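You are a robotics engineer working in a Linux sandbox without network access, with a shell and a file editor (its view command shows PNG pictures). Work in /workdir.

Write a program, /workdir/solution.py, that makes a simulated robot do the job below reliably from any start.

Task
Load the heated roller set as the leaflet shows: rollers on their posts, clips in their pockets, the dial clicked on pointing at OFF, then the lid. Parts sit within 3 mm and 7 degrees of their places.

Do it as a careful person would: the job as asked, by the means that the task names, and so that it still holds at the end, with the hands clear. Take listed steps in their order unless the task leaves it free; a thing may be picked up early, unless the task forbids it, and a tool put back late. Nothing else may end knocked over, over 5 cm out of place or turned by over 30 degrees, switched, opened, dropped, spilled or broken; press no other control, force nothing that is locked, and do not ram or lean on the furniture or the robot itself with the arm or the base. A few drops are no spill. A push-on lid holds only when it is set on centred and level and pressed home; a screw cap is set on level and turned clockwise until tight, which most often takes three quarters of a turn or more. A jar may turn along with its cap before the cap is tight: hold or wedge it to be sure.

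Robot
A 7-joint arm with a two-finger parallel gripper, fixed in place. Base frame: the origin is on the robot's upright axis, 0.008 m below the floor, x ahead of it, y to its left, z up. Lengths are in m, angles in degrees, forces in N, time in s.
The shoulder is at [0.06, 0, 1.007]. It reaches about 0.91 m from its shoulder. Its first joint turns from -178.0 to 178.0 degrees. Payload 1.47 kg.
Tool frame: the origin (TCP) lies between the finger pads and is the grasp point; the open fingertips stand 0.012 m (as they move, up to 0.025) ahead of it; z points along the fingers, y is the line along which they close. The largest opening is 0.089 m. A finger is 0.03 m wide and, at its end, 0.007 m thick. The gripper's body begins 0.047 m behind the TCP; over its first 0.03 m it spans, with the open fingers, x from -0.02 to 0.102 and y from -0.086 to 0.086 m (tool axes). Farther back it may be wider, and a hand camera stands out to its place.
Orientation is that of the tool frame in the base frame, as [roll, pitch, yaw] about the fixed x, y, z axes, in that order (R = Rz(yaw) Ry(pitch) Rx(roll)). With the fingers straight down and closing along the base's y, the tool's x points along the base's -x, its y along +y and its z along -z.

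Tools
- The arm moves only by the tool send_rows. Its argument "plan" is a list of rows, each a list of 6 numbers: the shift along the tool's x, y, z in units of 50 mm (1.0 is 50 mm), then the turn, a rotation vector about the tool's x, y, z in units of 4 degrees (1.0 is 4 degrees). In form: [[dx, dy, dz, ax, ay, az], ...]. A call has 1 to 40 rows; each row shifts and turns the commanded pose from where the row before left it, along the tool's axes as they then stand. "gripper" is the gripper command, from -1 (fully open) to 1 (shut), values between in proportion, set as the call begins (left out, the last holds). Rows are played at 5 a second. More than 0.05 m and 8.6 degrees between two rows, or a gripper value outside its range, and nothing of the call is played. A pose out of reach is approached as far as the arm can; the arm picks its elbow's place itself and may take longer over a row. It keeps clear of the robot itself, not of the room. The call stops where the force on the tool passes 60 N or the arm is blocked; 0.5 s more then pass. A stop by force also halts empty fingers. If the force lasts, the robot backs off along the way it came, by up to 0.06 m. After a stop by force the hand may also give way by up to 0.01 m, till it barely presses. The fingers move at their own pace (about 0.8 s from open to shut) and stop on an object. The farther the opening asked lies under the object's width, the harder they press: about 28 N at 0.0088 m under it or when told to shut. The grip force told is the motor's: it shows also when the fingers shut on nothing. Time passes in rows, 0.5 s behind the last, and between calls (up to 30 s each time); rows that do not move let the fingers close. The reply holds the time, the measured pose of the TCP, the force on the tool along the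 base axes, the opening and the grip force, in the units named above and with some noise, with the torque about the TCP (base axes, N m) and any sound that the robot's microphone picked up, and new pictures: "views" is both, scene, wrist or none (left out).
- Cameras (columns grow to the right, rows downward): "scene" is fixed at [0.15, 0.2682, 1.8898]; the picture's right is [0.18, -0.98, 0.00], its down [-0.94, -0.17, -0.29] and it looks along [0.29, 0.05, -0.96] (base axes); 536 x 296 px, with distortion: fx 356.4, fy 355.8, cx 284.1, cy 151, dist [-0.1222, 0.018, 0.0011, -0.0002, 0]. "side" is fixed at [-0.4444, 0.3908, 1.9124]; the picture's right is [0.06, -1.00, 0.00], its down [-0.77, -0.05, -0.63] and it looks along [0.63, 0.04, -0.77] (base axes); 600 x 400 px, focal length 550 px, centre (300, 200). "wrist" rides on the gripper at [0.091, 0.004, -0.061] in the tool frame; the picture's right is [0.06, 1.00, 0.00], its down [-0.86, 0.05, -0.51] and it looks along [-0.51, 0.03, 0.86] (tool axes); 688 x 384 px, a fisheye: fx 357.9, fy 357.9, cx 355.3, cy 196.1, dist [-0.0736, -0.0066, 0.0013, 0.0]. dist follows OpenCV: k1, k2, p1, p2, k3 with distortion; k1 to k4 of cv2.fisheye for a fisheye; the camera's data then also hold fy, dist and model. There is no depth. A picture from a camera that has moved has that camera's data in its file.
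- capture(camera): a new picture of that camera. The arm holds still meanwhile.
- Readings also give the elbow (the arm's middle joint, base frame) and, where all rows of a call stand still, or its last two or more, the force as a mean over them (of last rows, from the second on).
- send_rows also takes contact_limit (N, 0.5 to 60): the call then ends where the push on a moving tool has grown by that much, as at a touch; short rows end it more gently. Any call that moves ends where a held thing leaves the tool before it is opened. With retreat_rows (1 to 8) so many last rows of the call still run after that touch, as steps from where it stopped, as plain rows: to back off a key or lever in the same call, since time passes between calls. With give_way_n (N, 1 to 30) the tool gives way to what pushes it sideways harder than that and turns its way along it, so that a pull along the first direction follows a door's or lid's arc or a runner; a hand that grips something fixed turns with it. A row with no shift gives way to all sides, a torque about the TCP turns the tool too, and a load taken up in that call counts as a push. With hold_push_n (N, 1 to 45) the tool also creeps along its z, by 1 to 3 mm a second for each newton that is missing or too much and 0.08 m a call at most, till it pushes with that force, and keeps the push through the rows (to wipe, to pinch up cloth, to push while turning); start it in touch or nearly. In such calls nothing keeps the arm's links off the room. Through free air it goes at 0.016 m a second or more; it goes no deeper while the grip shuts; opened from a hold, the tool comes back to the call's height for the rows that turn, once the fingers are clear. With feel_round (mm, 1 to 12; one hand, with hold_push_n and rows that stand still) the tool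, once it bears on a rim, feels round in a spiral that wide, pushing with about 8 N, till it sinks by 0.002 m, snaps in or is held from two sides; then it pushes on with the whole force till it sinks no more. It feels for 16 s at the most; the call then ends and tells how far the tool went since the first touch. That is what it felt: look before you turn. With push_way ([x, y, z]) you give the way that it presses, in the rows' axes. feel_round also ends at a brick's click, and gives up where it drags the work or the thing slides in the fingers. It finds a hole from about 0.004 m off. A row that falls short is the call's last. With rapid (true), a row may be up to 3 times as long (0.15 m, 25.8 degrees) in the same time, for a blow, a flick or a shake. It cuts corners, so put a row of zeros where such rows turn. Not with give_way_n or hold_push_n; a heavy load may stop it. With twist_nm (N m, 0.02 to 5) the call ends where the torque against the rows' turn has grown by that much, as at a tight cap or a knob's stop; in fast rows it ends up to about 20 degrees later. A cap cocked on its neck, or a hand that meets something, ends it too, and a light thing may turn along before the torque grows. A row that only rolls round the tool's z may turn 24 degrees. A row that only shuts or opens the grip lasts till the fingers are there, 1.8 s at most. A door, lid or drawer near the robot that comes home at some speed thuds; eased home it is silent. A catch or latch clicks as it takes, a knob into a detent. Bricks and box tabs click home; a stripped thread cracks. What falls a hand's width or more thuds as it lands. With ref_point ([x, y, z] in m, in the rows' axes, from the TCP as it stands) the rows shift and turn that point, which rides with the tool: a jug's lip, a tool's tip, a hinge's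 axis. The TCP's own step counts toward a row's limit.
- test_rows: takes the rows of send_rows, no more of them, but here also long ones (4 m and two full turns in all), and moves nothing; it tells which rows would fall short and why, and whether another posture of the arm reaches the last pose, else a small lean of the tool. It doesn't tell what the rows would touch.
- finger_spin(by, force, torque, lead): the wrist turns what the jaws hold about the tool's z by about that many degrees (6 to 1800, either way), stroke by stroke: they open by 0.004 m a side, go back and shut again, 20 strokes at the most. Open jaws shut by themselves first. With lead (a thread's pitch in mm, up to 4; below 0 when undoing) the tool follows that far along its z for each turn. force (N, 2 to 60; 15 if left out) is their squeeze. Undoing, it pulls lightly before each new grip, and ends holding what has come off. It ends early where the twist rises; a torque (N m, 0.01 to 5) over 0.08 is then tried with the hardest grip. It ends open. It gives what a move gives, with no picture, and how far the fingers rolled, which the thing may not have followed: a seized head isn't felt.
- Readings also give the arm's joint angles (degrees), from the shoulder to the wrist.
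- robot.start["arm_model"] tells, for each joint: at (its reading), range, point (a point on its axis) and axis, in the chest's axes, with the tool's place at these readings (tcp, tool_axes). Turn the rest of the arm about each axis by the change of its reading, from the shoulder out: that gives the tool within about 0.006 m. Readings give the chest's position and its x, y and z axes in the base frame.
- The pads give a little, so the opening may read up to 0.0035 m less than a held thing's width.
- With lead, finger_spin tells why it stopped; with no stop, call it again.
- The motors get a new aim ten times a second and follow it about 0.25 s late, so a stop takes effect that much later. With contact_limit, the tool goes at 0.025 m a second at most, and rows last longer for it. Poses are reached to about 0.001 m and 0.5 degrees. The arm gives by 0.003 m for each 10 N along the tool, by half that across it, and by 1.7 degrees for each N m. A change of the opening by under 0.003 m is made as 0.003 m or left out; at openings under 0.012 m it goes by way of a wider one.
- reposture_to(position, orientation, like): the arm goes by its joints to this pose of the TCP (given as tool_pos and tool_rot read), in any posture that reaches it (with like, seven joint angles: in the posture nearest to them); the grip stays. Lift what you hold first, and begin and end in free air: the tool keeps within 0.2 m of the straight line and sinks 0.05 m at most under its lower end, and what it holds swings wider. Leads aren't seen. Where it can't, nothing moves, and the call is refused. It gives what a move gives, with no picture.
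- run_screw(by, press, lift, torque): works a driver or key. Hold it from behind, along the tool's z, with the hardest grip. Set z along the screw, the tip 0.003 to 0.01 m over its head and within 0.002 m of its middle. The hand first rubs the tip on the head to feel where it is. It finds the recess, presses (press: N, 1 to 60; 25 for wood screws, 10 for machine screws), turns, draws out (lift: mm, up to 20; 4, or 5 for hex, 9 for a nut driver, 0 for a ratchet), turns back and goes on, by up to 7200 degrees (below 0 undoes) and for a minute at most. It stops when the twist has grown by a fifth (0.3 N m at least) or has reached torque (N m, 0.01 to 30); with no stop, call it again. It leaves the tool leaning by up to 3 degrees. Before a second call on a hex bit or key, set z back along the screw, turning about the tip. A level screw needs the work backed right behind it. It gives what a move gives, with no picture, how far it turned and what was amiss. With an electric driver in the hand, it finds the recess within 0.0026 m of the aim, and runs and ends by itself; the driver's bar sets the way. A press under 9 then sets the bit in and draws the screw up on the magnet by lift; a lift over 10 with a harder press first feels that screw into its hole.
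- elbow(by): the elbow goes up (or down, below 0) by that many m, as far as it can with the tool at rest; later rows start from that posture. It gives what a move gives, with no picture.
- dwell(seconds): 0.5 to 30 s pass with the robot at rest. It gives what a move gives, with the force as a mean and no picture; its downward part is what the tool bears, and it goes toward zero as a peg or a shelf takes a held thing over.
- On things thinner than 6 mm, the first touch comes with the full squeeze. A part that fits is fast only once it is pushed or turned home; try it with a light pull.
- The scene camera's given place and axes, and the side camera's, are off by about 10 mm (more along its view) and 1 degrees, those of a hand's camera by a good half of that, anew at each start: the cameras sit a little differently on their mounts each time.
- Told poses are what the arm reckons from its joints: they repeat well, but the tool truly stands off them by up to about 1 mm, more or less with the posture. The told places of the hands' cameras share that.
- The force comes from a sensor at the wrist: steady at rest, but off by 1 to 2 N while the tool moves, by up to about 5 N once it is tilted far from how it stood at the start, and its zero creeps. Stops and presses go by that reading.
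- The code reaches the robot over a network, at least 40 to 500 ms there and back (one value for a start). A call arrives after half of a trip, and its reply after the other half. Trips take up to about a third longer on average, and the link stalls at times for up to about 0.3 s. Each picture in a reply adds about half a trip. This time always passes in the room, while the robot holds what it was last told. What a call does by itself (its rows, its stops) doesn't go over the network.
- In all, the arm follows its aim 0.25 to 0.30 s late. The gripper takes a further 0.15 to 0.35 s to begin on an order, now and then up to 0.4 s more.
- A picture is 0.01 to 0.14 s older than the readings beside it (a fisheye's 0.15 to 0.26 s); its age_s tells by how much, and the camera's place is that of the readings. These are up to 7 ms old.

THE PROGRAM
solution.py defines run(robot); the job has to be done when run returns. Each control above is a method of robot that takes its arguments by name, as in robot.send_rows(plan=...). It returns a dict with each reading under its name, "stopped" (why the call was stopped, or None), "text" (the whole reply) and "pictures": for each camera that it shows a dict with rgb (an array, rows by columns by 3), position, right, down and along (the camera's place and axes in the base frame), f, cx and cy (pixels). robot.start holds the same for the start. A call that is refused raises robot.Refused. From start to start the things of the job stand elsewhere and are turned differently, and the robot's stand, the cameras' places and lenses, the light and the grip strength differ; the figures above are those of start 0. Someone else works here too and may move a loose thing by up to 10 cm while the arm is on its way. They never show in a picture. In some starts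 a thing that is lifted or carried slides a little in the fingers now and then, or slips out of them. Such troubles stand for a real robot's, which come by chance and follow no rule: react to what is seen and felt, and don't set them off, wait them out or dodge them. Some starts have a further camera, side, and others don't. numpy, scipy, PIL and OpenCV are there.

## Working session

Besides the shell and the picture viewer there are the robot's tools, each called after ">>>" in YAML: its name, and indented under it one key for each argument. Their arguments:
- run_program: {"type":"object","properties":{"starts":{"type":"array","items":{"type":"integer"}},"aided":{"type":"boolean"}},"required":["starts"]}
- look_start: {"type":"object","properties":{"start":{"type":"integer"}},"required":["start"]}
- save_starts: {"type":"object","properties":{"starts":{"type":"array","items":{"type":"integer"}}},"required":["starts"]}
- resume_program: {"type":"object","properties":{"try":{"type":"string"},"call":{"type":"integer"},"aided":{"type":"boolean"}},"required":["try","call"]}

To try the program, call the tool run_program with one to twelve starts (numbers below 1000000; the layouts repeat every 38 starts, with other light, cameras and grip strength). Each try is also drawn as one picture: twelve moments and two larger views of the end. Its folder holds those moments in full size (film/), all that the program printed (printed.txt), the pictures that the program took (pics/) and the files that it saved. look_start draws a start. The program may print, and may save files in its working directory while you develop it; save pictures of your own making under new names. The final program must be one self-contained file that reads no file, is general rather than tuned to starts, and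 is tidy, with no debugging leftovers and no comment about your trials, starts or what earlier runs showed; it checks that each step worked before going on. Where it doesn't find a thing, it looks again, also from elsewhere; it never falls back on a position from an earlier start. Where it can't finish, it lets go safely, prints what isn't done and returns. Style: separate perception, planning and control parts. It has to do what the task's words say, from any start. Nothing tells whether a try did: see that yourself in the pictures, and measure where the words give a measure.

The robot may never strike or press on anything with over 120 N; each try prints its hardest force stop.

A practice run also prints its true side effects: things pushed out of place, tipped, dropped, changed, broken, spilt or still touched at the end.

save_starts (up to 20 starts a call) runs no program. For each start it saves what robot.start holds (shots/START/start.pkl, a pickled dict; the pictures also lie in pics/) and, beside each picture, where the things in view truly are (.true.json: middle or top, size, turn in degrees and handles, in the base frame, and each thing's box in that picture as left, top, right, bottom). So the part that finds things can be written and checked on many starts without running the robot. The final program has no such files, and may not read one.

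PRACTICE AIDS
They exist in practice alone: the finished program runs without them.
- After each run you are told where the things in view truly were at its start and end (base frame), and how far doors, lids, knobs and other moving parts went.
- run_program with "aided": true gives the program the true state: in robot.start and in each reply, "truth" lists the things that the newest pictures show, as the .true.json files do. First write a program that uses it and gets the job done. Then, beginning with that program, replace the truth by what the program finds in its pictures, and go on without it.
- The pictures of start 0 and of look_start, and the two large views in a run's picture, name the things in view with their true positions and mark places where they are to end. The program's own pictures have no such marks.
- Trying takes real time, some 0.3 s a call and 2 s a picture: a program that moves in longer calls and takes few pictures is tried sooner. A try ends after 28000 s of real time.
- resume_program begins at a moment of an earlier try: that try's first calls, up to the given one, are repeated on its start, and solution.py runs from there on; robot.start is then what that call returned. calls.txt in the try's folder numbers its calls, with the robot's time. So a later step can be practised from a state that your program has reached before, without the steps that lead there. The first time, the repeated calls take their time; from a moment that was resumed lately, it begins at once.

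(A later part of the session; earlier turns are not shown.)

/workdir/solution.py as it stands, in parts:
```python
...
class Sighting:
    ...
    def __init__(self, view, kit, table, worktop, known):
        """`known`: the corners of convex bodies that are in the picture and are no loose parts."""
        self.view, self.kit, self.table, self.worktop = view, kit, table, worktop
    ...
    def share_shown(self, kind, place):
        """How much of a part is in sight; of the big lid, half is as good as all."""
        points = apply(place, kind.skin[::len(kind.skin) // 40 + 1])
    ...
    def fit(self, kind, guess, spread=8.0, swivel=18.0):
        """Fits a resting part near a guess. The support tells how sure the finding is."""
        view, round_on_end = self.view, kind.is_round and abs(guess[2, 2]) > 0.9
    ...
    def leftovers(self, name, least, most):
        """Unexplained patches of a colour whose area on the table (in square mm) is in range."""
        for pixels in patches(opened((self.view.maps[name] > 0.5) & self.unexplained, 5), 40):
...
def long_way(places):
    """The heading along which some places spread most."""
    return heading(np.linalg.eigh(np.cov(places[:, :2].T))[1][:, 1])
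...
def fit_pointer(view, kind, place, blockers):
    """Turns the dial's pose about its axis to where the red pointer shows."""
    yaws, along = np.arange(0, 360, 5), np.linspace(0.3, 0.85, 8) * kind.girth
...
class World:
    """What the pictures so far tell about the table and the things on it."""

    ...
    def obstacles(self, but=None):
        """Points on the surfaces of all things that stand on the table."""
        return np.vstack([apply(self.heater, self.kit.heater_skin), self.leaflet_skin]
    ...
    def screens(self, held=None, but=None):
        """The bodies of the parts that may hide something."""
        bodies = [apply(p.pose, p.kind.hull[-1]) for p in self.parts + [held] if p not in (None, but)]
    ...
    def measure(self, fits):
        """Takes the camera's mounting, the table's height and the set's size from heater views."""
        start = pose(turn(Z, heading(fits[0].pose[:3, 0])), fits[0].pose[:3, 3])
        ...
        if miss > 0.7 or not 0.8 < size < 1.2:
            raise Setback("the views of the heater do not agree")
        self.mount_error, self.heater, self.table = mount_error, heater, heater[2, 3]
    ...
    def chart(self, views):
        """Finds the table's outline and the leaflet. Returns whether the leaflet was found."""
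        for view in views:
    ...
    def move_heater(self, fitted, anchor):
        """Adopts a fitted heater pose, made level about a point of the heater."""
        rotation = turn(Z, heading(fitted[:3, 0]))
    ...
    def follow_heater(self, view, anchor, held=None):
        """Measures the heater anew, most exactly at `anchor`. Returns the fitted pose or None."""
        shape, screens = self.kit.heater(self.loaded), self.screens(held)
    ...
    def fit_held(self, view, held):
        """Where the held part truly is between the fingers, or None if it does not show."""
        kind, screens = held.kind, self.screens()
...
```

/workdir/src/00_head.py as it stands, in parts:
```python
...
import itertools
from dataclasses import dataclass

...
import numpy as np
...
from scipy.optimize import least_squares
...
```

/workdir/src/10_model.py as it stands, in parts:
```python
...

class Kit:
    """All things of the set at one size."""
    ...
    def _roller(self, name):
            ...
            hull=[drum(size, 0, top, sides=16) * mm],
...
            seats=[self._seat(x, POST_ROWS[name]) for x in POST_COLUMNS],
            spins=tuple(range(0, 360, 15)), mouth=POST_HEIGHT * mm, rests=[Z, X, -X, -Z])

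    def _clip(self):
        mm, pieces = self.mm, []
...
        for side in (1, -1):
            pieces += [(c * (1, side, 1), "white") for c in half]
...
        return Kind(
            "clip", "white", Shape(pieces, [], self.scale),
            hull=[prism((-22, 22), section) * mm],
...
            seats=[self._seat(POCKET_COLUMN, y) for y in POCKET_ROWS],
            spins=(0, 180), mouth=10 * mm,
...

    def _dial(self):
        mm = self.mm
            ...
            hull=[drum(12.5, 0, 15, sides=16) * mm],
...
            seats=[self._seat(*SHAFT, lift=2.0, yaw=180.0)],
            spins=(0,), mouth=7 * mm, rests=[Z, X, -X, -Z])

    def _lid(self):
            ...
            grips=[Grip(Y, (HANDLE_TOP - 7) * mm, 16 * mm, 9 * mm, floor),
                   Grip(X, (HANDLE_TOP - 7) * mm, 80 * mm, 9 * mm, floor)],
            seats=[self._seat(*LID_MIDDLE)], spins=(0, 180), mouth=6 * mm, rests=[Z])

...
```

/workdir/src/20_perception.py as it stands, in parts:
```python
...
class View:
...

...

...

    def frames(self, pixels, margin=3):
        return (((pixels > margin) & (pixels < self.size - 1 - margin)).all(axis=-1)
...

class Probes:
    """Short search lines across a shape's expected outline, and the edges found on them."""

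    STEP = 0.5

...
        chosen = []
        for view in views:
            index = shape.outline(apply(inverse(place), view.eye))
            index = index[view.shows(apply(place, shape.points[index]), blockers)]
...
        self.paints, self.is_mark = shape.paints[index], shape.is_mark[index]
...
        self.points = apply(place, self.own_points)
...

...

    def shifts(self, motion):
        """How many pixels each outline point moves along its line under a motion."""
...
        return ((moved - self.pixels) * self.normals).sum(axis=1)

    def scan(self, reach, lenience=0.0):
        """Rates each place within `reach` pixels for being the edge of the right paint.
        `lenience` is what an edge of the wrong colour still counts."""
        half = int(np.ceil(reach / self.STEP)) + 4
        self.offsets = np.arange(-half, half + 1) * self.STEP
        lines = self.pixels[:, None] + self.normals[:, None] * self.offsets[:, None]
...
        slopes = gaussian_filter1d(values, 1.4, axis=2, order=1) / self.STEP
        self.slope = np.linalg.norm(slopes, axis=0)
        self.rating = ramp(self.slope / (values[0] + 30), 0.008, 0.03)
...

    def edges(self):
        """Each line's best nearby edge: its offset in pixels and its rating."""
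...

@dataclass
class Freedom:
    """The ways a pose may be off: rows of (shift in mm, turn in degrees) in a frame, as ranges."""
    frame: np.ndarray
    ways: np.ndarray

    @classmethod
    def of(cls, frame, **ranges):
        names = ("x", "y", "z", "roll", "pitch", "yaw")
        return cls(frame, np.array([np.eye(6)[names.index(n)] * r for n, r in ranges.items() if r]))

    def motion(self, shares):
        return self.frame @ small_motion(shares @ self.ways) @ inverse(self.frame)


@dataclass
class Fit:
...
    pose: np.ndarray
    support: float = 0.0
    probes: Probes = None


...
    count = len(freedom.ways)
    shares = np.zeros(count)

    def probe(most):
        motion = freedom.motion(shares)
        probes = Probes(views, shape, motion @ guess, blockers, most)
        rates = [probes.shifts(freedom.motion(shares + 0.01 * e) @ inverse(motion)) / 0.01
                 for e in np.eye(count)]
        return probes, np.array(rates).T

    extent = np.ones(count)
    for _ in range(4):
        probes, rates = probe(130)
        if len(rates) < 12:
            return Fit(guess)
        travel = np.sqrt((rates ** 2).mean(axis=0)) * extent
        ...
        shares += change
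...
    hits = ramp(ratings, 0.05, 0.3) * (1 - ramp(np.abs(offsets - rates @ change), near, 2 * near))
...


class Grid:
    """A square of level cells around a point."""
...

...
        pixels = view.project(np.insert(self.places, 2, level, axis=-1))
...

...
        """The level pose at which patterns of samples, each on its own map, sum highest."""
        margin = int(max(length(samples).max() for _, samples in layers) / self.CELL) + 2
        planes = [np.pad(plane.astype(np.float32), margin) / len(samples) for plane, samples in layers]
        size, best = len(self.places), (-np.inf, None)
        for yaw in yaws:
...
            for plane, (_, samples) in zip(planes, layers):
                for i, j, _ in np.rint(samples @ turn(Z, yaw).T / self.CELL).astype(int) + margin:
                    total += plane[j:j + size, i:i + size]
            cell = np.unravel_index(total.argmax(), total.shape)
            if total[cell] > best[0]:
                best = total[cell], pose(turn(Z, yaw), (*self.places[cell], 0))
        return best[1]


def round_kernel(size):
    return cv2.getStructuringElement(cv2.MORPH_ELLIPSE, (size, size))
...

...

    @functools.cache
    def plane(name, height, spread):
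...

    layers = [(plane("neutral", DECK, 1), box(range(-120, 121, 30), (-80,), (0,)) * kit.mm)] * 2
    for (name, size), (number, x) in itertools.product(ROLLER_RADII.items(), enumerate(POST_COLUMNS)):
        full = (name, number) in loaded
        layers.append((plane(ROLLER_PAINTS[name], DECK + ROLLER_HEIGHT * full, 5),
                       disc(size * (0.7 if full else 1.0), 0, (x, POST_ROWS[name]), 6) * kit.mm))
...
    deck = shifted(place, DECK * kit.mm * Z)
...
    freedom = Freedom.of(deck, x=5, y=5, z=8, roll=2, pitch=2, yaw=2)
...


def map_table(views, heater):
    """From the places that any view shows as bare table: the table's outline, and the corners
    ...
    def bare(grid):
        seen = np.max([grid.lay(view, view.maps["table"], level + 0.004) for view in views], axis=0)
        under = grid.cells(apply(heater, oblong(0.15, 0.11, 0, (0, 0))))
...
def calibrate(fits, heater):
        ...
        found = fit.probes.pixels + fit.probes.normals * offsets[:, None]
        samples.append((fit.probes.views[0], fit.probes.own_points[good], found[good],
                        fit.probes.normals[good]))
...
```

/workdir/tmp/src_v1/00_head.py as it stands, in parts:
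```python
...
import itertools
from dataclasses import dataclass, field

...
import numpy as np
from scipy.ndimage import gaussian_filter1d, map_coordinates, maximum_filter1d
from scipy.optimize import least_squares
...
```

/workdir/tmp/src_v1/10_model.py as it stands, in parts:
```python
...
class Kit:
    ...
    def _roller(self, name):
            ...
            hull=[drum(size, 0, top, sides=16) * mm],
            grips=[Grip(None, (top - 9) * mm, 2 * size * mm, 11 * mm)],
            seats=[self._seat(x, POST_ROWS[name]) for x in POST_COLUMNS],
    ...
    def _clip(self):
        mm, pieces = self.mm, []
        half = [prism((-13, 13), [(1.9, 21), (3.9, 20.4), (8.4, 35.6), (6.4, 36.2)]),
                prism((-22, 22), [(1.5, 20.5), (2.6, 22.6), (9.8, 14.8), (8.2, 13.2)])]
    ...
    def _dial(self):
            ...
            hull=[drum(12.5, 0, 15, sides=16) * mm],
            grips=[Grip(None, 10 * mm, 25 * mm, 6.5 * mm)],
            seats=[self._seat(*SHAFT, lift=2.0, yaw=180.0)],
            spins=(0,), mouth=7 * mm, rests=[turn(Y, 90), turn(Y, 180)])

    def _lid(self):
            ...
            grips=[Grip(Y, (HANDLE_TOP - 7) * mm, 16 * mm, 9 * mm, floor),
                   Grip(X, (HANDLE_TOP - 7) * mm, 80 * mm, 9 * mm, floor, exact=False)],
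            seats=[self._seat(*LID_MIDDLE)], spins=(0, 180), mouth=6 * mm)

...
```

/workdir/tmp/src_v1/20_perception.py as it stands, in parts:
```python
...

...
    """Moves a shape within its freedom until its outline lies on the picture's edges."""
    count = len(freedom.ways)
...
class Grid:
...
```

```bash
cd /workdir && cp -r src tmp/src_v1 && python - <<'EOF'
exec(open('dev/ed.py').read())
# ---------------- model
between('10','@dataclass\nclass Grip:','class Kit:','''@dataclass
class Grip:
    """A way to pinch a part: along `axis` (None: any diameter) at a height on the part, with
    the fingertips `depth` beyond that, and no lower than `floor` on the upright part."""
    axis: object
    height: float
    width: float
    depth: float
    floor: float = 0.0


@dataclass
class Kind:
    """A sort of part. Its frame has the origin under its middle and z up as it is fitted.

    Only the first of the `grips` serves for fitting it. It may sit in a seat at any of the
    `spins`, and meets the seat's rim at the height `mouth`. `rests` are the directions in its
    frame that can point up while it lies on the table.
    """
    name: str
    paint: str
    shape: Shape
    hull: list
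    grips: list
    seats: list
    spins: tuple
    mouth: float
    rests: list

    def __post_init__(self):
        self.bulk = Solids.around(self.hull)
        self.corners = np.vstack(self.hull)
        self.skin = skin(self.hull, np.clip(np.ptp(self.corners) / 20, 0.004, 0.01))
        self.height = self.corners[:, 2].max()
        self.middle = Z * self.height / 2
        self.girth = length(self.corners[:, :2]).max()
        self.is_round = self.grips[0].axis is None
        solid = self.hull[-1]
        self.core = 0.8 * skin([solid], np.ptp(solid, axis=0).max() / 5) + 0.2 * solid.mean(axis=0)

    def resting(self, rotation, middle, level):
        """The pose, so turned, with the middle over `middle` and the lowest point at `level`."""
        lowest = (self.corners @ rotation[2]).min()
        return pose(rotation, (*(middle - rotation @ self.middle)[:2], level - lowest))

    def rests_toward(self, side):
        """The rests; those of a round part turned about its axis toward a direction."""
        return [turn(Z, heading(side) * self.is_round) @ up for up in self.rests]

    def flipped(self, place, axis=Y):
        return place @ turned_about(self.middle, turn(axis, 180))


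''')
sub('00','from dataclasses import dataclass, field','from dataclasses import dataclass')
sub('00','from scipy.ndimage import gaussian_filter1d, map_coordinates, maximum_filter1d','from scipy.ndimage import (binary_dilation, gaussian_filter, gaussian_filter1d, map_coordinates,\n                           maximum_filter1d)')
sub('10','''            grips=[Grip(None, (top - 9) * mm, 2 * size * mm, 11 * mm)],''','''            grips=[Grip(None, height * mm, 2 * size * mm, 11 * mm) for height in (top - 9, 39, 24, 9)]
            + [Grip(Z, top / 2 * mm, top * mm, 8 * mm)],''')
sub('10','''mouth=POST_HEIGHT * mm,
            rests=[turn(Y, 90), turn(Y, 180)])''','''mouth=POST_HEIGHT * mm, rests=[Z, X, -X, -Z])''')
between('10','        half = [prism((-13, 13)','    def _dial(self):','''        half = [prism((-12.8, 12.8), [(1.9, 21.5), (3.9, 20.9), (8.4, 36.1), (6.4, 36.7)]),
                prism((-21.5, 21.5), [(1.5, 21), (2.6, 23.1), (9.8, 15.3), (8.2, 13.7)])]
        for x in np.linspace(-20.5, 20.5, 7):
            half.append(prism((x - 1, x + 1), [(8.0, 14.2), (9.8, 15.3), (10.5, 7.5), (8.6, 7.5)]))
            half.append(prism((x - 1, x + 1), [(8.6, 7.5), (10.5, 7.5), (8.5, 0.5), (7.0, 0.8)]))
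        for side in (1, -1):
            pieces += [(c * (1, side, 1), "white") for c in half]
        pieces.append((box((-12.2, 12.2), (-2.2, 2.2), (21.5, 25)), "white"))
        section = [(side * y, z) for y, z in ((8.5, 0), (10.5, 7), (8.3, 36.5)) for side in (1, -1)]
        return Kind(
            "clip", "white", Shape(pieces, [], self.scale),
            hull=[prism((-22, 22), section) * mm],
            grips=[Grip(Y, 11 * mm, 21 * mm, 3 * mm, floor=2 * mm), Grip(X, 15 * mm, 44 * mm, 8 * mm)],
            seats=[self._seat(POCKET_COLUMN, y) for y in POCKET_ROWS],
            spins=(0, 180), mouth=10 * mm,
            rests=[Z, turn(X, 94) @ Z, turn(X, -94) @ Z, X, -X, -Z])

''')
sub('10','grips=[Grip(None, 10 * mm, 25 * mm, 6.5 * mm)],','''grips=[Grip(None, height * mm, 25 * mm, 6.5 * mm) for height in (10, 5)]
            + [Grip(Z, 7.5 * mm, 15 * mm, 6 * mm)],''')
sub('10','mouth=7 * mm, rests=[turn(Y, 90), turn(Y, 180)])','mouth=7 * mm, rests=[Z, X, -X, -Z])')
sub('10','9 * mm, floor, exact=False)]','9 * mm, floor)]')
sub('10','spins=(0, 180), mouth=6 * mm)','spins=(0, 180), mouth=6 * mm, rests=[Z])')
# ---------------- perception
between('20','class Probes:','    def edges(self):','''class Probes:
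    """Short search lines across a shape's expected outline, and the edges found on them."""

    STEP = 0.5

    def __init__(self, views, shape, place, blockers, most=500):
        chosen = []
        for view in views:
            index = shape.outline(apply(inverse(place), view.eye))
            index = index[view.shows(apply(place, shape.points[index]), blockers)]
            chosen.append(index[np.linspace(0, len(index) - 1, min(most, len(index))).astype(int)])
        index = np.concatenate(chosen)
        self.views, self.owners = views, np.repeat(range(len(views)), list(map(len, chosen)))
        self.paints, self.is_mark = shape.paints[index], shape.is_mark[index]
        self.own_points = shape.points[index]
        self.points = apply(place, self.own_points)
        self.pixels, along, out = (self.by_view(View.project, apply(place, self.own_points + 1e-4 * d))
                                   for d in (0, shape.tangents[index], shape.outward[index]))
        self.normals = unit((along - self.pixels)[:, ::-1] * (1, -1))
        self.normals *= np.sign((self.normals * (out - self.pixels)).sum(axis=1))[:, None]

    def by_view(self, function, values, rows=True):
        """Applies a function of a view to those of the lines' values that belong to that view."""
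        return np.concatenate([function(view, values[(self.owners == number) & rows])
                               for number, view in enumerate(self.views)])

    def shifts(self, motion):
        """How many pixels each outline point moves along its line under a motion."""
        moved = self.by_view(View.project, apply(motion, self.points))
        return ((moved - self.pixels) * self.normals).sum(axis=1)

    def scan(self, reach, lenience=0.0):
        """Rates each place within `reach` pixels for being the edge of the right paint.
        `lenience` is what an edge of the wrong colour still counts."""
        half = int(np.ceil(reach / self.STEP)) + 4
        self.offsets = np.arange(-half, half + 1) * self.STEP
        lines = self.pixels[:, None] + self.normals[:, None] * self.offsets[:, None]
        values = np.moveaxis(self.by_view(View.colours, lines), -1, 0)
        slopes = gaussian_filter1d(values, 1.4, axis=2, order=1) / self.STEP
        self.slope = np.linalg.norm(slopes, axis=0)
        self.rating = ramp(self.slope / (values[0] + 30), 0.008, 0.03)
        self.rating *= (self.slope / (maximum_filter1d(self.slope, 7, axis=1) + 1e-6)) ** 2
        for paint in set(self.paints):
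            rows, (name, lighter) = self.paints == paint, PAINTS[paint]
            match = self.by_view(lambda view, pixels: pick(view.maps[name], pixels), lines, rows)
            inside, outside = np.roll(match, 3, axis=1), np.roll(match, -5, axis=1)
            by_light = 0.35 + 0.35 * np.sign(-lighter * slopes[0][rows])
            fitting = ramp(inside, 0, 0.7) * np.maximum(1 - outside, by_light)
            self.rating[rows] *= lenience + (1 - lenience) * fitting
        self.rating[:, :3] = self.rating[:, -5:] = 0

''')
sub('20','''    def frames(self, pixels, margin=3):''','''    def colours(self, pixels):
        return np.stack([pick(channel, pixels) for channel in self.channels], axis=-1)

    def pixels_per_metre(self, points):
        return self.focal[0] / length(points - self.eye)

    def frames(self, pixels, margin=3):''')
sub('20','''def fit_shape(view, shape, guess, freedom, blockers=None, lenience=0.0):
    """Moves a shape within its freedom until its outline lies on the picture's edges."""''','''def fit_shape(views, shape, guess, freedom, blockers=None, lenience=0.0):
    """Moves a shape within its freedom until its outline lies on the pictures' edges."""''')
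sub('20','Probes(view, shape, motion @ guess','Probes(views, shape, motion @ guess')
between('20','    near = 0.7 + 0.25','class Grid:','''    near = 0.7 + 0.25 * MM * probes.by_view(View.pixels_per_metre, probes.points)
    hits = ramp(ratings, 0.05, 0.3) * (1 - ramp(np.abs(offsets - rates @ change), near, 2 * near))
    return Fit(freedom.motion(shares) @ guess, hits.mean(), probes)


''')
sub('20','''class Fit:
    pose: np.ndarray
    support: float = 0.0
    mark_support: float = 0.0
''','''class Fit:
    """A pose, and the share of the outline that the pictures bear out."""
    pose: np.ndarray
    support: float = 0.0
''')
between('20','    def lay(self, view, name, level):','def round_kernel','''    def lay(self, view, image, level):
        """A map over a picture, laid on the grid at a height (0 outside the picture)."""
        pixels = view.project(np.insert(self.places, 2, level, axis=-1))
        return pick(smooth(image.astype(np.float32), 1.2), pixels) * view.frames(pixels)

    def sweep(self, layers, yaws=range(0, 360, 4), allowed=True):
        """The level pose at which patterns of samples, each on its own map, sum highest."""
        margin = int(max(length(samples).max() for _, samples in layers) / self.CELL) + 2
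        planes = [np.pad(plane.astype(np.float32), margin) / len(samples) for plane, samples in layers]
        size, best = len(self.places), (-np.inf, None)
        for yaw in yaws:
            total = np.full((size, size), np.where(allowed, 0, -1000), np.float32)
            for plane, (_, samples) in zip(planes, layers):
                for i, j, _ in np.rint(samples @ turn(Z, yaw).T / self.CELL).astype(int) + margin:
                    total += plane[j:j + size, i:i + size]
            cell = np.unravel_index(total.argmax(), total.shape)
            if total[cell] > best[0]:
                best = total[cell], pose(turn(Z, yaw), (*self.places[cell], 0))
        return best[1]


''')
between('20','def find_heater(','def map_table','''def find_heater(view, kit, table, loaded=(), blockers=None, held=(), near=None):
    """Searches a picture for the heater by its rings and by the rollers already on it.
    `held` are bodies in the fingers; `near` is a pose that it cannot be far from."""
    grid = Grid(view.on_level(view.centre, table) if near is None else near[:3, 3], 0.36)
    open_view = ~view.silhouette([*view.finger_pieces, *held], grow=4)

    @functools.cache
    def plane(name, height, spread):
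        votes = (2 * ramp(smooth(view.maps[name], 1.0), 0.05, 0.45) - 1) * open_view
        return smooth(cv2.dilate(grid.lay(view, votes, table + height * kit.mm), round_kernel(spread)), 1)

    layers = [(plane("neutral", DECK, 1), box(range(-120, 121, 30), (-80,), (0,)) * kit.mm)] * 2
    for (name, size), (number, x) in itertools.product(ROLLER_RADII.items(), enumerate(POST_COLUMNS)):
        full = (name, number) in loaded
        layers.append((plane(ROLLER_PAINTS[name], DECK + ROLLER_HEIGHT * full, 5),
                       disc(size * (0.7 if full else 1.0), 0, (x, POST_ROWS[name]), 6) * kit.mm))
    limits = () if near is None else (heading(near[:3, 0]) + np.arange(-32, 33, 4),
                                      length(grid.places - near[:2, 3]) < 0.12)
    place, shape = shifted(grid.sweep(layers, *limits), table * Z), kit.heater(loaded)
    deck = shifted(place, DECK * kit.mm * Z)
    wide = Freedom.of(deck, x=14, y=14, z=35 * (near is None), yaw=5)
    rough = fit_shape([view], shape, place, wide, blockers)
    if near is not None:
        return rough
    freedom = Freedom.of(deck, x=5, y=5, z=8, roll=2, pitch=2, yaw=2)
    return fit_shape([view], shape, rough.pose, freedom, blockers)


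''')
sub('20','''np.max([np.prod(grid.lay(view, "table", level + 0.004), axis=0) for view in views], 0)''','''np.max([grid.lay(view, view.maps["table"], level + 0.004) for view in views], axis=0)''')
sub('20','samples.append((fit.probes.view, ','samples.append((fit.probes.views[0], ')
EOF
cat > src/25_world.py <<'EOF'
@dataclass(eq=False)
class Part:
    kind: Kind
    pose: np.ndarray
    seen_from: float = 1.0
    seat: int = None

    @property
    def middle(self):
        return apply(self.pose, self.kind.middle)

    @property
    def upright(self):
        return self.pose[2, 2] > 0.97

    @property
    def bodies(self):
        return [apply(self.pose, corners) for corners in self.kind.hull]

    def distance(self, point):
        return self.kind.bulk.at(self.pose).distance(point[None])[0]


def is_sure(kind, fit):
    return fit.support > {"clip": 0.5, "dial": 0.55, "lid": 0.55}.get(kind.name, 0.65)


def best_fit(fits):
    return max(fits, key=lambda fit: fit.support)


def long_way(places):
    """The heading along which some places spread most."""
    return heading(np.linalg.eigh(np.cov(places[:, :2].T))[1][:, 1])


def inside_by(outline, point):
    return cv2.pointPolygonTest(outline[:, :2].astype(np.float32), tuple(map(float, point[:2])), True)


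def fit_pointer(view, kind, place, blockers):
    """Turns the dial's pose about its axis to where the red pointer shows."""
    yaws, along = np.arange(0, 360, 5), np.linspace(0.3, 0.85, 8) * kind.girth
    spokes = np.array([np.outer(along, toward(yaw)) for yaw in yaws]) + kind.height * Z
    redness = pick(view.redness, view.project(apply(place, spokes))).mean(axis=1)
    place = place @ pose(turn(Z, yaws[gaussian_filter1d(redness, 1, mode="wrap").argmax()]))
    fit = fit_shape([view], kind.shape, place, Freedom.of(place, x=1, y=1, yaw=10), blockers)
    fit.support *= 0.5 + 0.5 * ramp(redness.max() - np.median(redness), 0.03, 0.08)
    return fit


class Sighting:
    """Finds the parts that stand on the table in one picture."""

    def __init__(self, view, kit, table, worktop, known):
        """`known`: the corners of convex bodies that are in the picture and are no loose parts."""
        self.view, self.kit, self.table, self.worktop = view, kit, table, worktop
        self.blockers = Solids.around(known)
        self.hidden = view.silhouette(known + view.finger_pieces, grow=3)
        self.hidden |= ~view.frames(np.stack(np.meshgrid(*map(np.arange, view.size)), axis=-1))
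        self.unexplained = view.silhouette([worktop], grow=-2) & ~self.hidden

    def explain(self, part):
        self.unexplained &= ~self.view.silhouette(part.bodies, grow=3)
        if part.kind.name != "lid":
            self.blockers = Solids.joined([self.blockers, part.kind.bulk.at(part.pose)])

    def share_shown(self, kind, place):
        """How much of a part is in sight; of the big lid, half is as good as all."""
        points = apply(place, kind.skin[::len(kind.skin) // 40 + 1])
        return self.view.shows(points, self.blockers).mean() * (2 if kind.name == "lid" else 1)

    def filling(self, kind, place):
        """Which share of what is in sight of a part has its colour."""
        view, points = self.view, apply(place, kind.core)
        pixels = view.project(points[view.shows(points, self.blockers)])
        match = np.maximum(*(pick(view.maps[name], pixels) for name in (PAINTS[kind.paint][0], "red")))
        return match.sum() / max(len(match), 3)

    def fit(self, kind, guess, spread=8.0, swivel=18.0):
        """Fits a resting part near a guess. The support tells how sure the finding is."""
        view, round_on_end = self.view, kind.is_round and abs(guess[2, 2]) > 0.9
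        freedom = Freedom.of(pose(position=apply(guess, kind.middle)), x=spread, y=spread,
                             yaw=0 if round_on_end else swivel)
        fit = fit_shape([view], kind.shape, guess, freedom, self.blockers)
        if fit.support < 0.3 or self.share_shown(kind, fit.pose) < 0.5:
            return Fit(guess)
        if kind.name == "dial" and guess[2, 2] > 0.9:
            fit = fit_pointer(view, kind, fit.pose, self.blockers)
        fit.support *= ramp(self.filling(kind, fit.pose), 0.2, 0.65)
        fit.support *= ramp(inside_by(self.worktop, apply(fit.pose, kind.middle)), -0.004, 0)
        return fit

    def fit_patch(self, kind, pixels):
        """The best fit of an upright part to a patch of pixels."""
        places, fits = self.view.on_level(pixels, self.table + kind.height / 2), []
        for yaw in long_way(places) + np.arange(0, 1 if kind.is_round else 180, 30):
            fits.append(self.fit(kind, kind.resting(turn(Z, yaw), places.mean(axis=0), self.table), 12.0))
            covered = self.view.silhouette(kind.hull, fits[-1].pose, 1)
            fits[-1].support *= 0.7 + 0.3 * covered[pixels[:, 1], pixels[:, 0]].mean()
        return best_fit(fits)

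    def spot(self, pixels):
        return self.view.on_level(pixels.mean(axis=0), self.table + 0.02)

    def leftovers(self, name, least=250, most=9000):
        """Unexplained patches of a colour whose area on the table (in square mm) is in range."""
        for pixels in patches(opened((self.view.maps[name] > 0.5) & self.unexplained, 5), 40):
            area = len(pixels) / (self.view.pixels_per_metre(self.spot(pixels)) * MM) ** 2
            if length(self.spot(pixels) - self.view.eye) < 0.7 and least < area < most:
                yield pixels

    def lids(self):
        kind = self.kit.kinds["lid"]
        for pixels in self.leftovers("dark", 800):
            places = self.view.on_level(pixels, self.table + (HANDLE_TOP - 9) * self.kit.mm)
            guess = kind.resting(turn(Z, long_way(places)), places.mean(axis=0), self.table)
            yield kind, self.fit(kind, guess, 8.0, 8.0)

    def dotted_rollers(self):
        view = self.view
        dots = [p.mean(axis=0) for p in patches((view.maps["red"] > 0.45) & ~self.hidden, 3)]
        tops = [view.on_level(dot, self.table + ROLLER_HEIGHT * self.kit.mm) for dot in dots]
        for top in sorted(tops, key=lambda top: length(top - view.eye)):
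            around = view.project(top + disc(0.008, 0, sides=8))
            for kind in (self.kit.kinds[name] for name in ROLLER_RADII):
                if (pick(view.maps[kind.paint], around).mean() > 0.5
                        and self.blockers.distance(top[None] - 0.01 * Z)[0] > 0.004):
                    yield kind, self.fit(kind, kind.resting(np.eye(3), top, self.table), 5.0)

    def patch_parts(self, name, kinds):
        for pixels in self.leftovers(name):
            yield max(((kind, self.fit_patch(kind, pixels)) for kind in kinds),
                      key=lambda pair: pair[1].support)

    def new_parts(self, wanted):
        """Upright parts of the wanted kinds that nothing explains yet."""
        kinds = [self.kit.kinds[name] for name in ORDER if name in wanted]
        pale = [kind for kind in kinds if kind.name in ("clip", "dial")]
        sources = [self.dotted_rollers()] + [self.lids()] * ("lid" in wanted)
        sources += [self.patch_parts(k.paint, [k]) for k in kinds if k.name in ROLLER_RADII]
        sources += [self.patch_parts("neutral", pale) for _ in range(2 * bool(pale))]
        for kind, fit in itertools.chain(*sources):
            part = Part(kind, fit.pose, length(fit.pose[:3, 3] - self.view.eye))
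            if is_sure(kind, fit) and self.blockers.distance(part.middle[None])[0] > 0.006:
                trace("new", kind.name, part.middle, fit.support)
                self.explain(part)
                yield part


class Inspection:
    """Finds a part that lies any way up, from close views of one place from several sides."""

    CELL = 0.004

    def __init__(self, views, middle, half, table, known):
        """`known`: the corners of all other bodies, the heater's case first."""
        self.views, self.table, self.known = views, table, Solids.around(known)
        self.over_case = [view.silhouette(known[:1], grow=2) for view in views]
        steps, heights = np.arange(-half, half, self.CELL), np.arange(0.002, 0.17, self.CELL)
        self.cells = (np.stack(np.meshgrid(steps, steps, heights, indexing="ij"), axis=-1)
                      + (*middle[:2], table))

    def votes(self, kind):
        """For each cell, how far the views show the kind's colour there (1) or not (below 0)."""
        name, matches = PAINTS[kind.paint][0], []
        for view, over_case in zip(self.views, self.over_case):
            colour = np.where(over_case & (name == "neutral"), view.maps["pale"], view.maps[name])
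            colour = cv2.morphologyEx(colour, cv2.MORPH_CLOSE, round_kernel(15))
            pixels = view.project(self.cells)
            matches.append(pick(colour, pixels) * view.frames(pixels))
        matches = np.array(matches).reshape(len(self.views), -1)
        likely = ((matches > 0.5).sum(axis=0) > 1).reshape(self.cells.shape[:3])
        index = np.flatnonzero(binary_dilation(likely, iterations=3))
        votes = np.full(likely.size, -1.0)
        for some in np.array_split(index, len(index) // 3000 + 1) if len(index) else []:
            points = self.cells.reshape(-1, 3)[some]
            shown = np.array([view.shows(points, self.known) for view in self.views])
            vote = (shown * (2.5 * matches[:, some] - 1.5)).sum(axis=0) / (shown.sum(axis=0) + 1)
            votes[some] = np.where(self.known.distance(points) > 0, np.maximum(vote, -1), -1)
        return votes.reshape(likely.shape)

    def guesses(self, kind, count=12):
        """The poses, each turned another way, that best fill the cells of the kind's colour."""
        votes = self.votes(kind)
        spots = self.cells.reshape(-1, 3)[np.argsort(-gaussian_filter(votes, 1.5), axis=None)[:250]]
        step, found = 15 if kind.is_round else 30, []
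        for tilt in range(0, 181, step):
            on_end = tilt in (0, 180)
            for side, half in itertools.product(range(0, 1 if kind.is_round or on_end else 180, step),
                                                (0,) if on_end else (0, 180)):
                yaws = half + np.arange(0, 1 if kind.is_round and on_end else 180, 15)
                rotations = np.array([turn(Z, yaw) @ turn(toward(side), tilt) for yaw in yaws])
                points = spots[:, None, None] + (kind.core - kind.middle) @ rotations.transpose(0, 2, 1)
                cells = np.moveaxis((points - self.cells[0, 0, 0]) / self.CELL, -1, 0)
                scores = map_coordinates(votes, cells, order=0, mode="grid-constant", cval=-1).mean(axis=2)
                i, j = np.unravel_index(scores.argmax(), scores.shape)
                found.append((scores.max() + 0.1 * (tilt % 90 == side % 90 == 0),
                              pose(rotations[j], spots[i] - rotations[j] @ kind.middle)))
        found.sort(key=lambda pair: -pair[0])
        return [place for score, place in found[:count] if score > 0]

    def top_shows(self, kind, place):
        """Above 0 if the views put a round part's red mark at the end where the pose has it."""
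        total = 0.0
        for view, end in itertools.product(self.views, (1, -1)):
            face = np.vstack([disc(size, kind.height * (end > 0), sides=16) for size in (0.002, 0.006)])
            face = apply(place, face)
            facing = end * unit(view.eye - face[0]) @ place[:3, 2]
            if facing > 0.2 and view.shows(face, self.known).mean() > 0.8:
                total += end * facing * (pick(view.maps["red"], view.project(face)).max() - 0.2)
        return total

    def settled(self, kind, fit):
        """The fit laid flat on the table, if it is nearly so."""
        rotation, middle = fit.pose[:3, :3], apply(fit.pose, kind.middle)
        up = max((rotation @ up for up in kind.rests_toward(rotation[2])), key=lambda up: up[2])
        place = kind.resting(swing(up, Z) @ rotation, middle, self.table)
        if angle_between(up, Z) > 10 or length(apply(place, kind.middle) - middle) > 0.005:
            return fit
        freedom = Freedom.of(pose(position=middle), x=3, y=3, yaw=6)
        flat = fit_shape(self.views, kind.shape, place, freedom, self.known, 0.15)
        flat.support += 0.08
        return best_fit([fit, flat])

    def find(self, kind):
        fits = [Fit(np.eye(4))]
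        for guess in self.guesses(kind):
            freedom = Freedom.of(guess @ pose(position=kind.middle), x=5, y=5, z=5, roll=15, pitch=15,
                                 yaw=0 if kind.is_round else 15)
            fits.append(self.settled(kind, fit_shape(self.views, kind.shape, guess, freedom, self.known, 0.15)))
        fit = best_fit(fits)
        if kind.is_round and fit.support and self.top_shows(kind, fit.pose) < 0:
            fit.pose = kind.flipped(fit.pose)
        return fit


class World:
    """What the pictures so far tell about the table and the things on it."""

    def __init__(self):
        self.mount_error, self.table_hue = np.eye(4), None
        self.kit, self.table = Kit(0.975), ARM_FOOT
        self.heater = self.leaflet = self.leaflet_skin = self.worktop = None
        self.parts, self.hints = [], []

    @property
    def seated(self):
        return [part for part in self.parts if part.seat is not None]

    @property
    def loaded(self):
        return [(part.kind.name, part.seat) for part in self.seated]

    @property
    def deck(self):
        return apply(self.heater, DECK * self.kit.mm * Z)

    def loose(self, name=None):
        return [p for p in self.parts if p.seat is None and name in (None, p.kind.name)]

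    def free_seats(self, name):
        return [n for n in range(len(self.kit.kinds[name].seats)) if (name, n) not in self.loaded]

    def missing(self):
        return [name for name in ORDER if len(self.loose(name)) < len(self.free_seats(name))]

    def forget(self, *parts):
        self.parts = [part for part in self.parts if part not in parts]

    def view(self, picture, tool, gap):
        return View(picture, tool, gap, self.mount_error, self.table_hue)

    def fixed_bodies(self):
        bodies = [apply(self.heater, c) for c in self.kit.heater().corners] + [self.leaflet]
        return bodies + [body for part in self.seated for body in part.bodies]

    def obstacles(self, but=()):
        """Points on the surfaces of all things that stand on the table."""
        return np.vstack([apply(self.heater, self.kit.heater_skin), self.leaflet_skin]
                         + [apply(p.pose, p.kind.skin) for p in self.parts if p not in but])

    def screens(self, held=None, but=None):
        """The bodies of the parts that may hide something."""
        bodies = [part.bodies[-1] for part in self.parts + [held] if part not in (None, but)]
        return Solids.around(bodies + [self.leaflet])

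    def measure(self, fits):
        """Takes the camera's mounting, the table's height and the set's size from heater views."""
        start = pose(turn(Z, heading(fits[0].pose[:3, 0])), fits[0].pose[:3, 3])
        mount_error, heater, size, miss = calibrate(fits, start)
        if miss > 0.7 or not 0.8 < size < 1.2:
            raise Setback("the views of the heater do not agree")
        self.mount_error, self.heater, self.table = mount_error, heater, heater[2, 3]
        self.kit = Kit(self.kit.scale * size)

    def chart(self, views):
        """Finds the table's outline and the leaflet. Returns whether the leaflet was found."""
        for view in views:
            view.pose = view.told @ self.mount_error
        self.worktop, self.leaflet = map_table(views, self.heater)
        if self.leaflet is not None:
            self.leaflet_skin = skin([self.leaflet], 0.015)
            self.leaflet_skin += 0.008 * unit(self.leaflet_skin - self.leaflet.mean(axis=0))
        return self.leaflet is not None

    def move_heater(self, fitted, anchor):
        """Adopts a fitted heater pose, made level about a point of the heater."""
        rotation = turn(Z, heading(fitted[:3, 0]))
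        heater = pose(rotation, (*(apply(fitted, anchor) - rotation @ anchor)[:2], self.table))
        for part in self.seated:
            part.pose = heater @ inverse(self.heater) @ part.pose
        self.heater = heater

    def follow_heater(self, view, anchor, held=None):
        """Measures the heater anew, most exactly at `anchor`. Returns the fitted pose or None."""
        shape, screens = self.kit.heater(self.loaded), self.screens(held)

        def refined(guess):
            for ranges in (dict(x=7, y=7, yaw=3), dict(x=1.5, y=1.5, z=2, roll=0.3, pitch=0.3, yaw=0.7)):
                freedom = Freedom.of(guess @ pose(position=anchor), **ranges)
                result = fit_shape([view], shape, guess, freedom, screens)
                guess = result.pose
            return result

        fit = refined(self.heater)
        if fit.support < 0.65:
            found = find_heater(view, self.kit, self.table, self.loaded, screens,
                                held.bodies[-1:] if held else (), self.heater)
            fit = best_fit([fit, refined(found.pose)])
        trace("heater", view, fit, self.heater)
        if fit.support < 0.5:
            return None
        self.move_heater(fit.pose, anchor)
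        return fit.pose

    def notice(self, view):
        """Brings the loose parts up to date with a picture and returns those that it shows.
        Places where something has the colour of a missing part are added to the hints."""
        sighting = Sighting(view, self.kit, self.table, self.worktop, self.fixed_bodies())
        shown, doubtful = [], []
        for part in sorted(self.loose(), key=lambda p: length(p.middle - view.eye)):
            distance = length(part.middle - view.eye)
            if distance < 0.7 and sighting.share_shown(part.kind, part.pose) > 0.6:
                fit = sighting.fit(part.kind, part.pose)
                if part.seen_from == 1.0:
                    trace("pick", view, fit, part.pose)
                if not is_sure(part.kind, fit):
                    doubtful.append(part)
                    continue
                if distance < 1.2 * part.seen_from or length(fit.pose[:3, 3] - part.pose[:3, 3]) > 0.006:
                    part.pose, part.seen_from = fit.pose, distance
                shown.append(part)
            sighting.explain(part)
        self.forget(*(part for part in doubtful if length(part.middle - view.eye) < 0.55
                      and sighting.filling(part.kind, part.pose) < 0.3))
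        for new in sighting.new_parts(self.missing() + [part.kind.name for part in doubtful]):
            rivals = [p for p in self.loose()
                      if p.distance(new.middle) < 0.008 or p.kind.name == new.kind.name == "lid"]
            if all(p in doubtful and (p.kind is new.kind or new.seen_from < p.seen_from) for p in rivals):
                self.forget(*rivals, *(p for p in self.loose() if new.distance(p.middle) < 0))
                self.parts.append(new)
                shown.append(new)
        for colour in {PAINTS[self.kit.kinds[name].paint][0] for name in self.missing()}:
            self.hints += [sighting.spot(pixels) for pixels in sighting.leftovers(colour, 200, 6000)]
        return shown

    def locate(self, views, middle, half):
        """Finds missing parts, however they lie, within `half` of a point."""
        while True:
            known = self.fixed_bodies() + [body for part in self.loose() for body in part.bodies]
            inspection = Inspection(views, middle, half, self.table, known)
            kinds = [self.kit.kinds[name] for name in self.missing() if name != "lid"]
            kind, fit = max(((kind, inspection.find(kind)) for kind in kinds),
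                            key=lambda pair: pair[1].support, default=(None, Fit(None)))
            if kind:
                trace("locate", kind.name, apply(fit.pose, kind.middle), fit.pose[2, :3], fit.support)
            if fit.support < 0.62:
                return
            self.parts.append(Part(kind, fit.pose, 0.2, self.seat_of(kind, fit.pose)))

    def seat_of(self, kind, place):
        """The number of the free seat that a part in this pose sits in, or None."""
        for seat in self.free_seats(kind.name):
            if sits_well(kind, inverse(self.heater @ kind.seats[seat]) @ place):
                return seat
        return None

    def fit_held(self, view, held):
        """Where the held part truly is between the fingers, or None if it does not show."""
        shape, screens = held.kind.shape, self.screens()
        frame, roll = view.tool @ pose(position=0.014 * Z), 4 * (held.kind.name == "clip")
        freedom = Freedom.of(frame, x=3, y=2, z=3, pitch=3, roll=roll)
        fit = fit_shape([view], shape, held.pose, freedom, screens, 0.5)
        trace("held", view, fit, held.pose)
        if fit.support < 0.9:
            wide = Freedom.of(frame, x=8, z=8, pitch=20, roll=3 * roll)
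            rough = [fit_shape([view], shape, shifted(held.pose, -drop * Z), wide, screens, 0.5)
                     for drop in (0, 0.007, 0.014)]
            slid = best_fit(fit_shape([view], shape, r.pose, freedom, screens, 0.5) for r in rough)
            trace("slid", view, slid, held.pose)
            fit = slid if slid.support > fit.support + 0.06 else fit
        return fit.pose if fit.support > 0.78 else None

    def fit_seated(self, view, part, place):
        """Whether a picture shows the part sitting well at its place on the heater."""
        kind = part.kind
        case = Solids(self.kit.heater().solids.planes[:2]).at(self.heater)
        screens = Solids.joined([self.screens(but=part), case])
        freedom = Freedom.of(place, x=7, y=7, yaw=0 if kind.is_round else 8)
        fit = fit_shape([view], kind.shape, place, freedom, screens, 0.3)
        if kind.name == "dial":
            fit = fit_pointer(view, kind, fit.pose, screens)
        trace("seated", view, fit, place)
        return fit.support > 0.7 and sits_well(kind, inverse(place) @ fit.pose)


def sits_well(kind, offset):
    """Whether a part whose pose in the frame of its seat is `offset` counts as seated."""
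    spin = min(abs(wrap(heading(offset[:3, 0]) - spin)) for spin in kind.spins)
    shift = apply(offset, kind.middle) - kind.middle
    return (length(shift[:2]) < 0.0025 and abs(shift[2]) < 0.004 and angle_between(offset[:3, 2], Z) < 6
            and (spin < 4 or kind.name in ROLLER_RADII))


EOF
tail -c 30 src/20_perception.py | od -c | tail -3
```

```text
0000000   i   a   n   (   n   p   .   a   b   s   (   s   o   l   u   t
0000020   i   o   n   .   f   u   n   )   )   )   )  \n  \n  \n
0000036
```

```bash
cd /workdir && ls -la . src dev tmp/src_v1 && wc -l src/* && cat mk.sh mkres.sh
```

```text
.:
total 236
drwxr-xr-x 10 agent agent   4096 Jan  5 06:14 .
drwxr-xr-x 22 root  root    4096 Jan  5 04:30 ..
drwxr-xr-x  2 agent agent   4096 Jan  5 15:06 __pycache__
drwxr-xr-x  2 agent agent   4096 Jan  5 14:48 dev
-rw-r--r--  1 agent agent     95 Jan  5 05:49 mk.sh
-rw-r--r--  1 agent agent    520 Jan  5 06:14 mkres.sh
drwxr-xr-x  2 agent agent   4096 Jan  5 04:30 pics
drwxr-xr-x 26 agent agent   4096 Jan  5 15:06 runs
drwxr-xr-x 40 agent agent   4096 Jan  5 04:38 shots
-rw-r--r--  1 agent agent 188310 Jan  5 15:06 solution.py
drwxr-xr-x  2 agent agent   4096 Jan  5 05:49 src
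drwxr-xr-x  3 agent agent   4096 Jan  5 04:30 start0
drwxr-xr-x  3 agent agent   4096 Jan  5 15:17 tmp

dev:
total 52
drwxr-xr-x  2 agent agent 4096 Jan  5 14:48 .
drwxr-xr-x 10 agent agent 4096 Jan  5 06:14 ..
-rw-r--r--  1 agent agent 3230 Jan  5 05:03 ba.py
-rw-r--r--  1 agent agent 2902 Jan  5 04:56 base.py
-rw-r--r--  1 agent agent 1645 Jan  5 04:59 cam0.py
-rw-r--r--  1 agent agent  373 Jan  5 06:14 ed.py
-rw-r--r--  1 agent agent 1214 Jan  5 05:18 exp1.py
-rw-r--r--  1 agent agent 1106 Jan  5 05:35 exp2.py
-rw-r--r--  1 agent agent 1514 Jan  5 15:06 exp3.py
-rw-r--r--  1 agent agent 3841 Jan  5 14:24 hook.py
-rw-r--r--  1 agent agent 3602 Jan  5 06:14 lib.py
-rw-r--r--  1 agent agent  327 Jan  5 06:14 restore.py
-rw-r--r--  1 agent agent 1549 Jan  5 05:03 xsec.py

src:
total 112
drwxr-xr-x  2 agent agent  4096 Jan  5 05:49 .
drwxr-xr-x 10 agent agent  4096 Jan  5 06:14 ..
-rw-r--r--  1 agent agent  2644 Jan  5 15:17 00_head.py
-rw-r--r--  1 agent agent 14665 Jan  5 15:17 10_model.py
-rw-r--r--  1 agent agent 20682 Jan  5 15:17 20_perception.py
-rw-r--r--  1 agent agent 22128 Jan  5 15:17 25_world.py
-rw-r--r--  1 agent agent  3132 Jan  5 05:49 30_reach.py
-rw-r--r--  1 agent agent 10103 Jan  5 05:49 35_plan.py
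-rw-r--r--  1 agent agent  3165 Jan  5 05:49 40_control.py
-rw-r--r--  1 agent agent 14333 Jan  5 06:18 50_job.py

tmp/src_v1:
total 100
drwxr-xr-x 2 agent agent  4096 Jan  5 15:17 .
drwxr-xr-x 3 agent agent  4096 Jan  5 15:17 ..
-rw-r--r-- 1 agent agent  2588 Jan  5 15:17 00_head.py
-rw-r--r-- 1 agent agent 13932 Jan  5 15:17 10_model.py
-rw-r--r-- 1 agent agent 19538 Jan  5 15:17 20_perception.py
-rw-r--r-- 1 agent agent 14869 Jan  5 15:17 25_world.py
-rw-r--r-- 1 agent agent  3132 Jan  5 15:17 30_reach.py
-rw-r--r-- 1 agent agent 10103 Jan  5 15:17 35_plan.py
-rw-r--r-- 1 agent agent  3165 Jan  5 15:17 40_control.py
-rw-r--r-- 1 agent agent 14333 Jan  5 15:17 50_job.py
   99 src/00_head.py
  310 src/10_model.py
  409 src/20_perception.py
  425 src/25_world.py
   79 src/30_reach.py
  214 src/35_plan.py
   79 src/40_control.py
  313 src/50_job.py
 1928 total
cd /workdir && cat src/*.py "$@" dev/hook.py > solution.py && python -m py_compile solution.py
# usage: sh mkres.sh runs/X/sNNNN.pkl [extra.py]
cd /workdir && python - "$1" <<'E'
import sys
open('tmp/resume.py','w').write(open('dev/restore.py').read()+f"""
import pickle
_D=pickle.loads({open(sys.argv[1],'rb').read()!r})
_init=Job.__init__
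def _init2(self,robot):
    robot.start=dict(robot.dwell(seconds=.5)); robot.start['pictures']=robot.capture(camera='wrist')['pictures']
    _init(self,robot); self.world,self.hold=restore(_D)
Job.__init__=_init2
Job.survey=lambda self:None
""")
E
sh mk.sh tmp/resume.py $2
```

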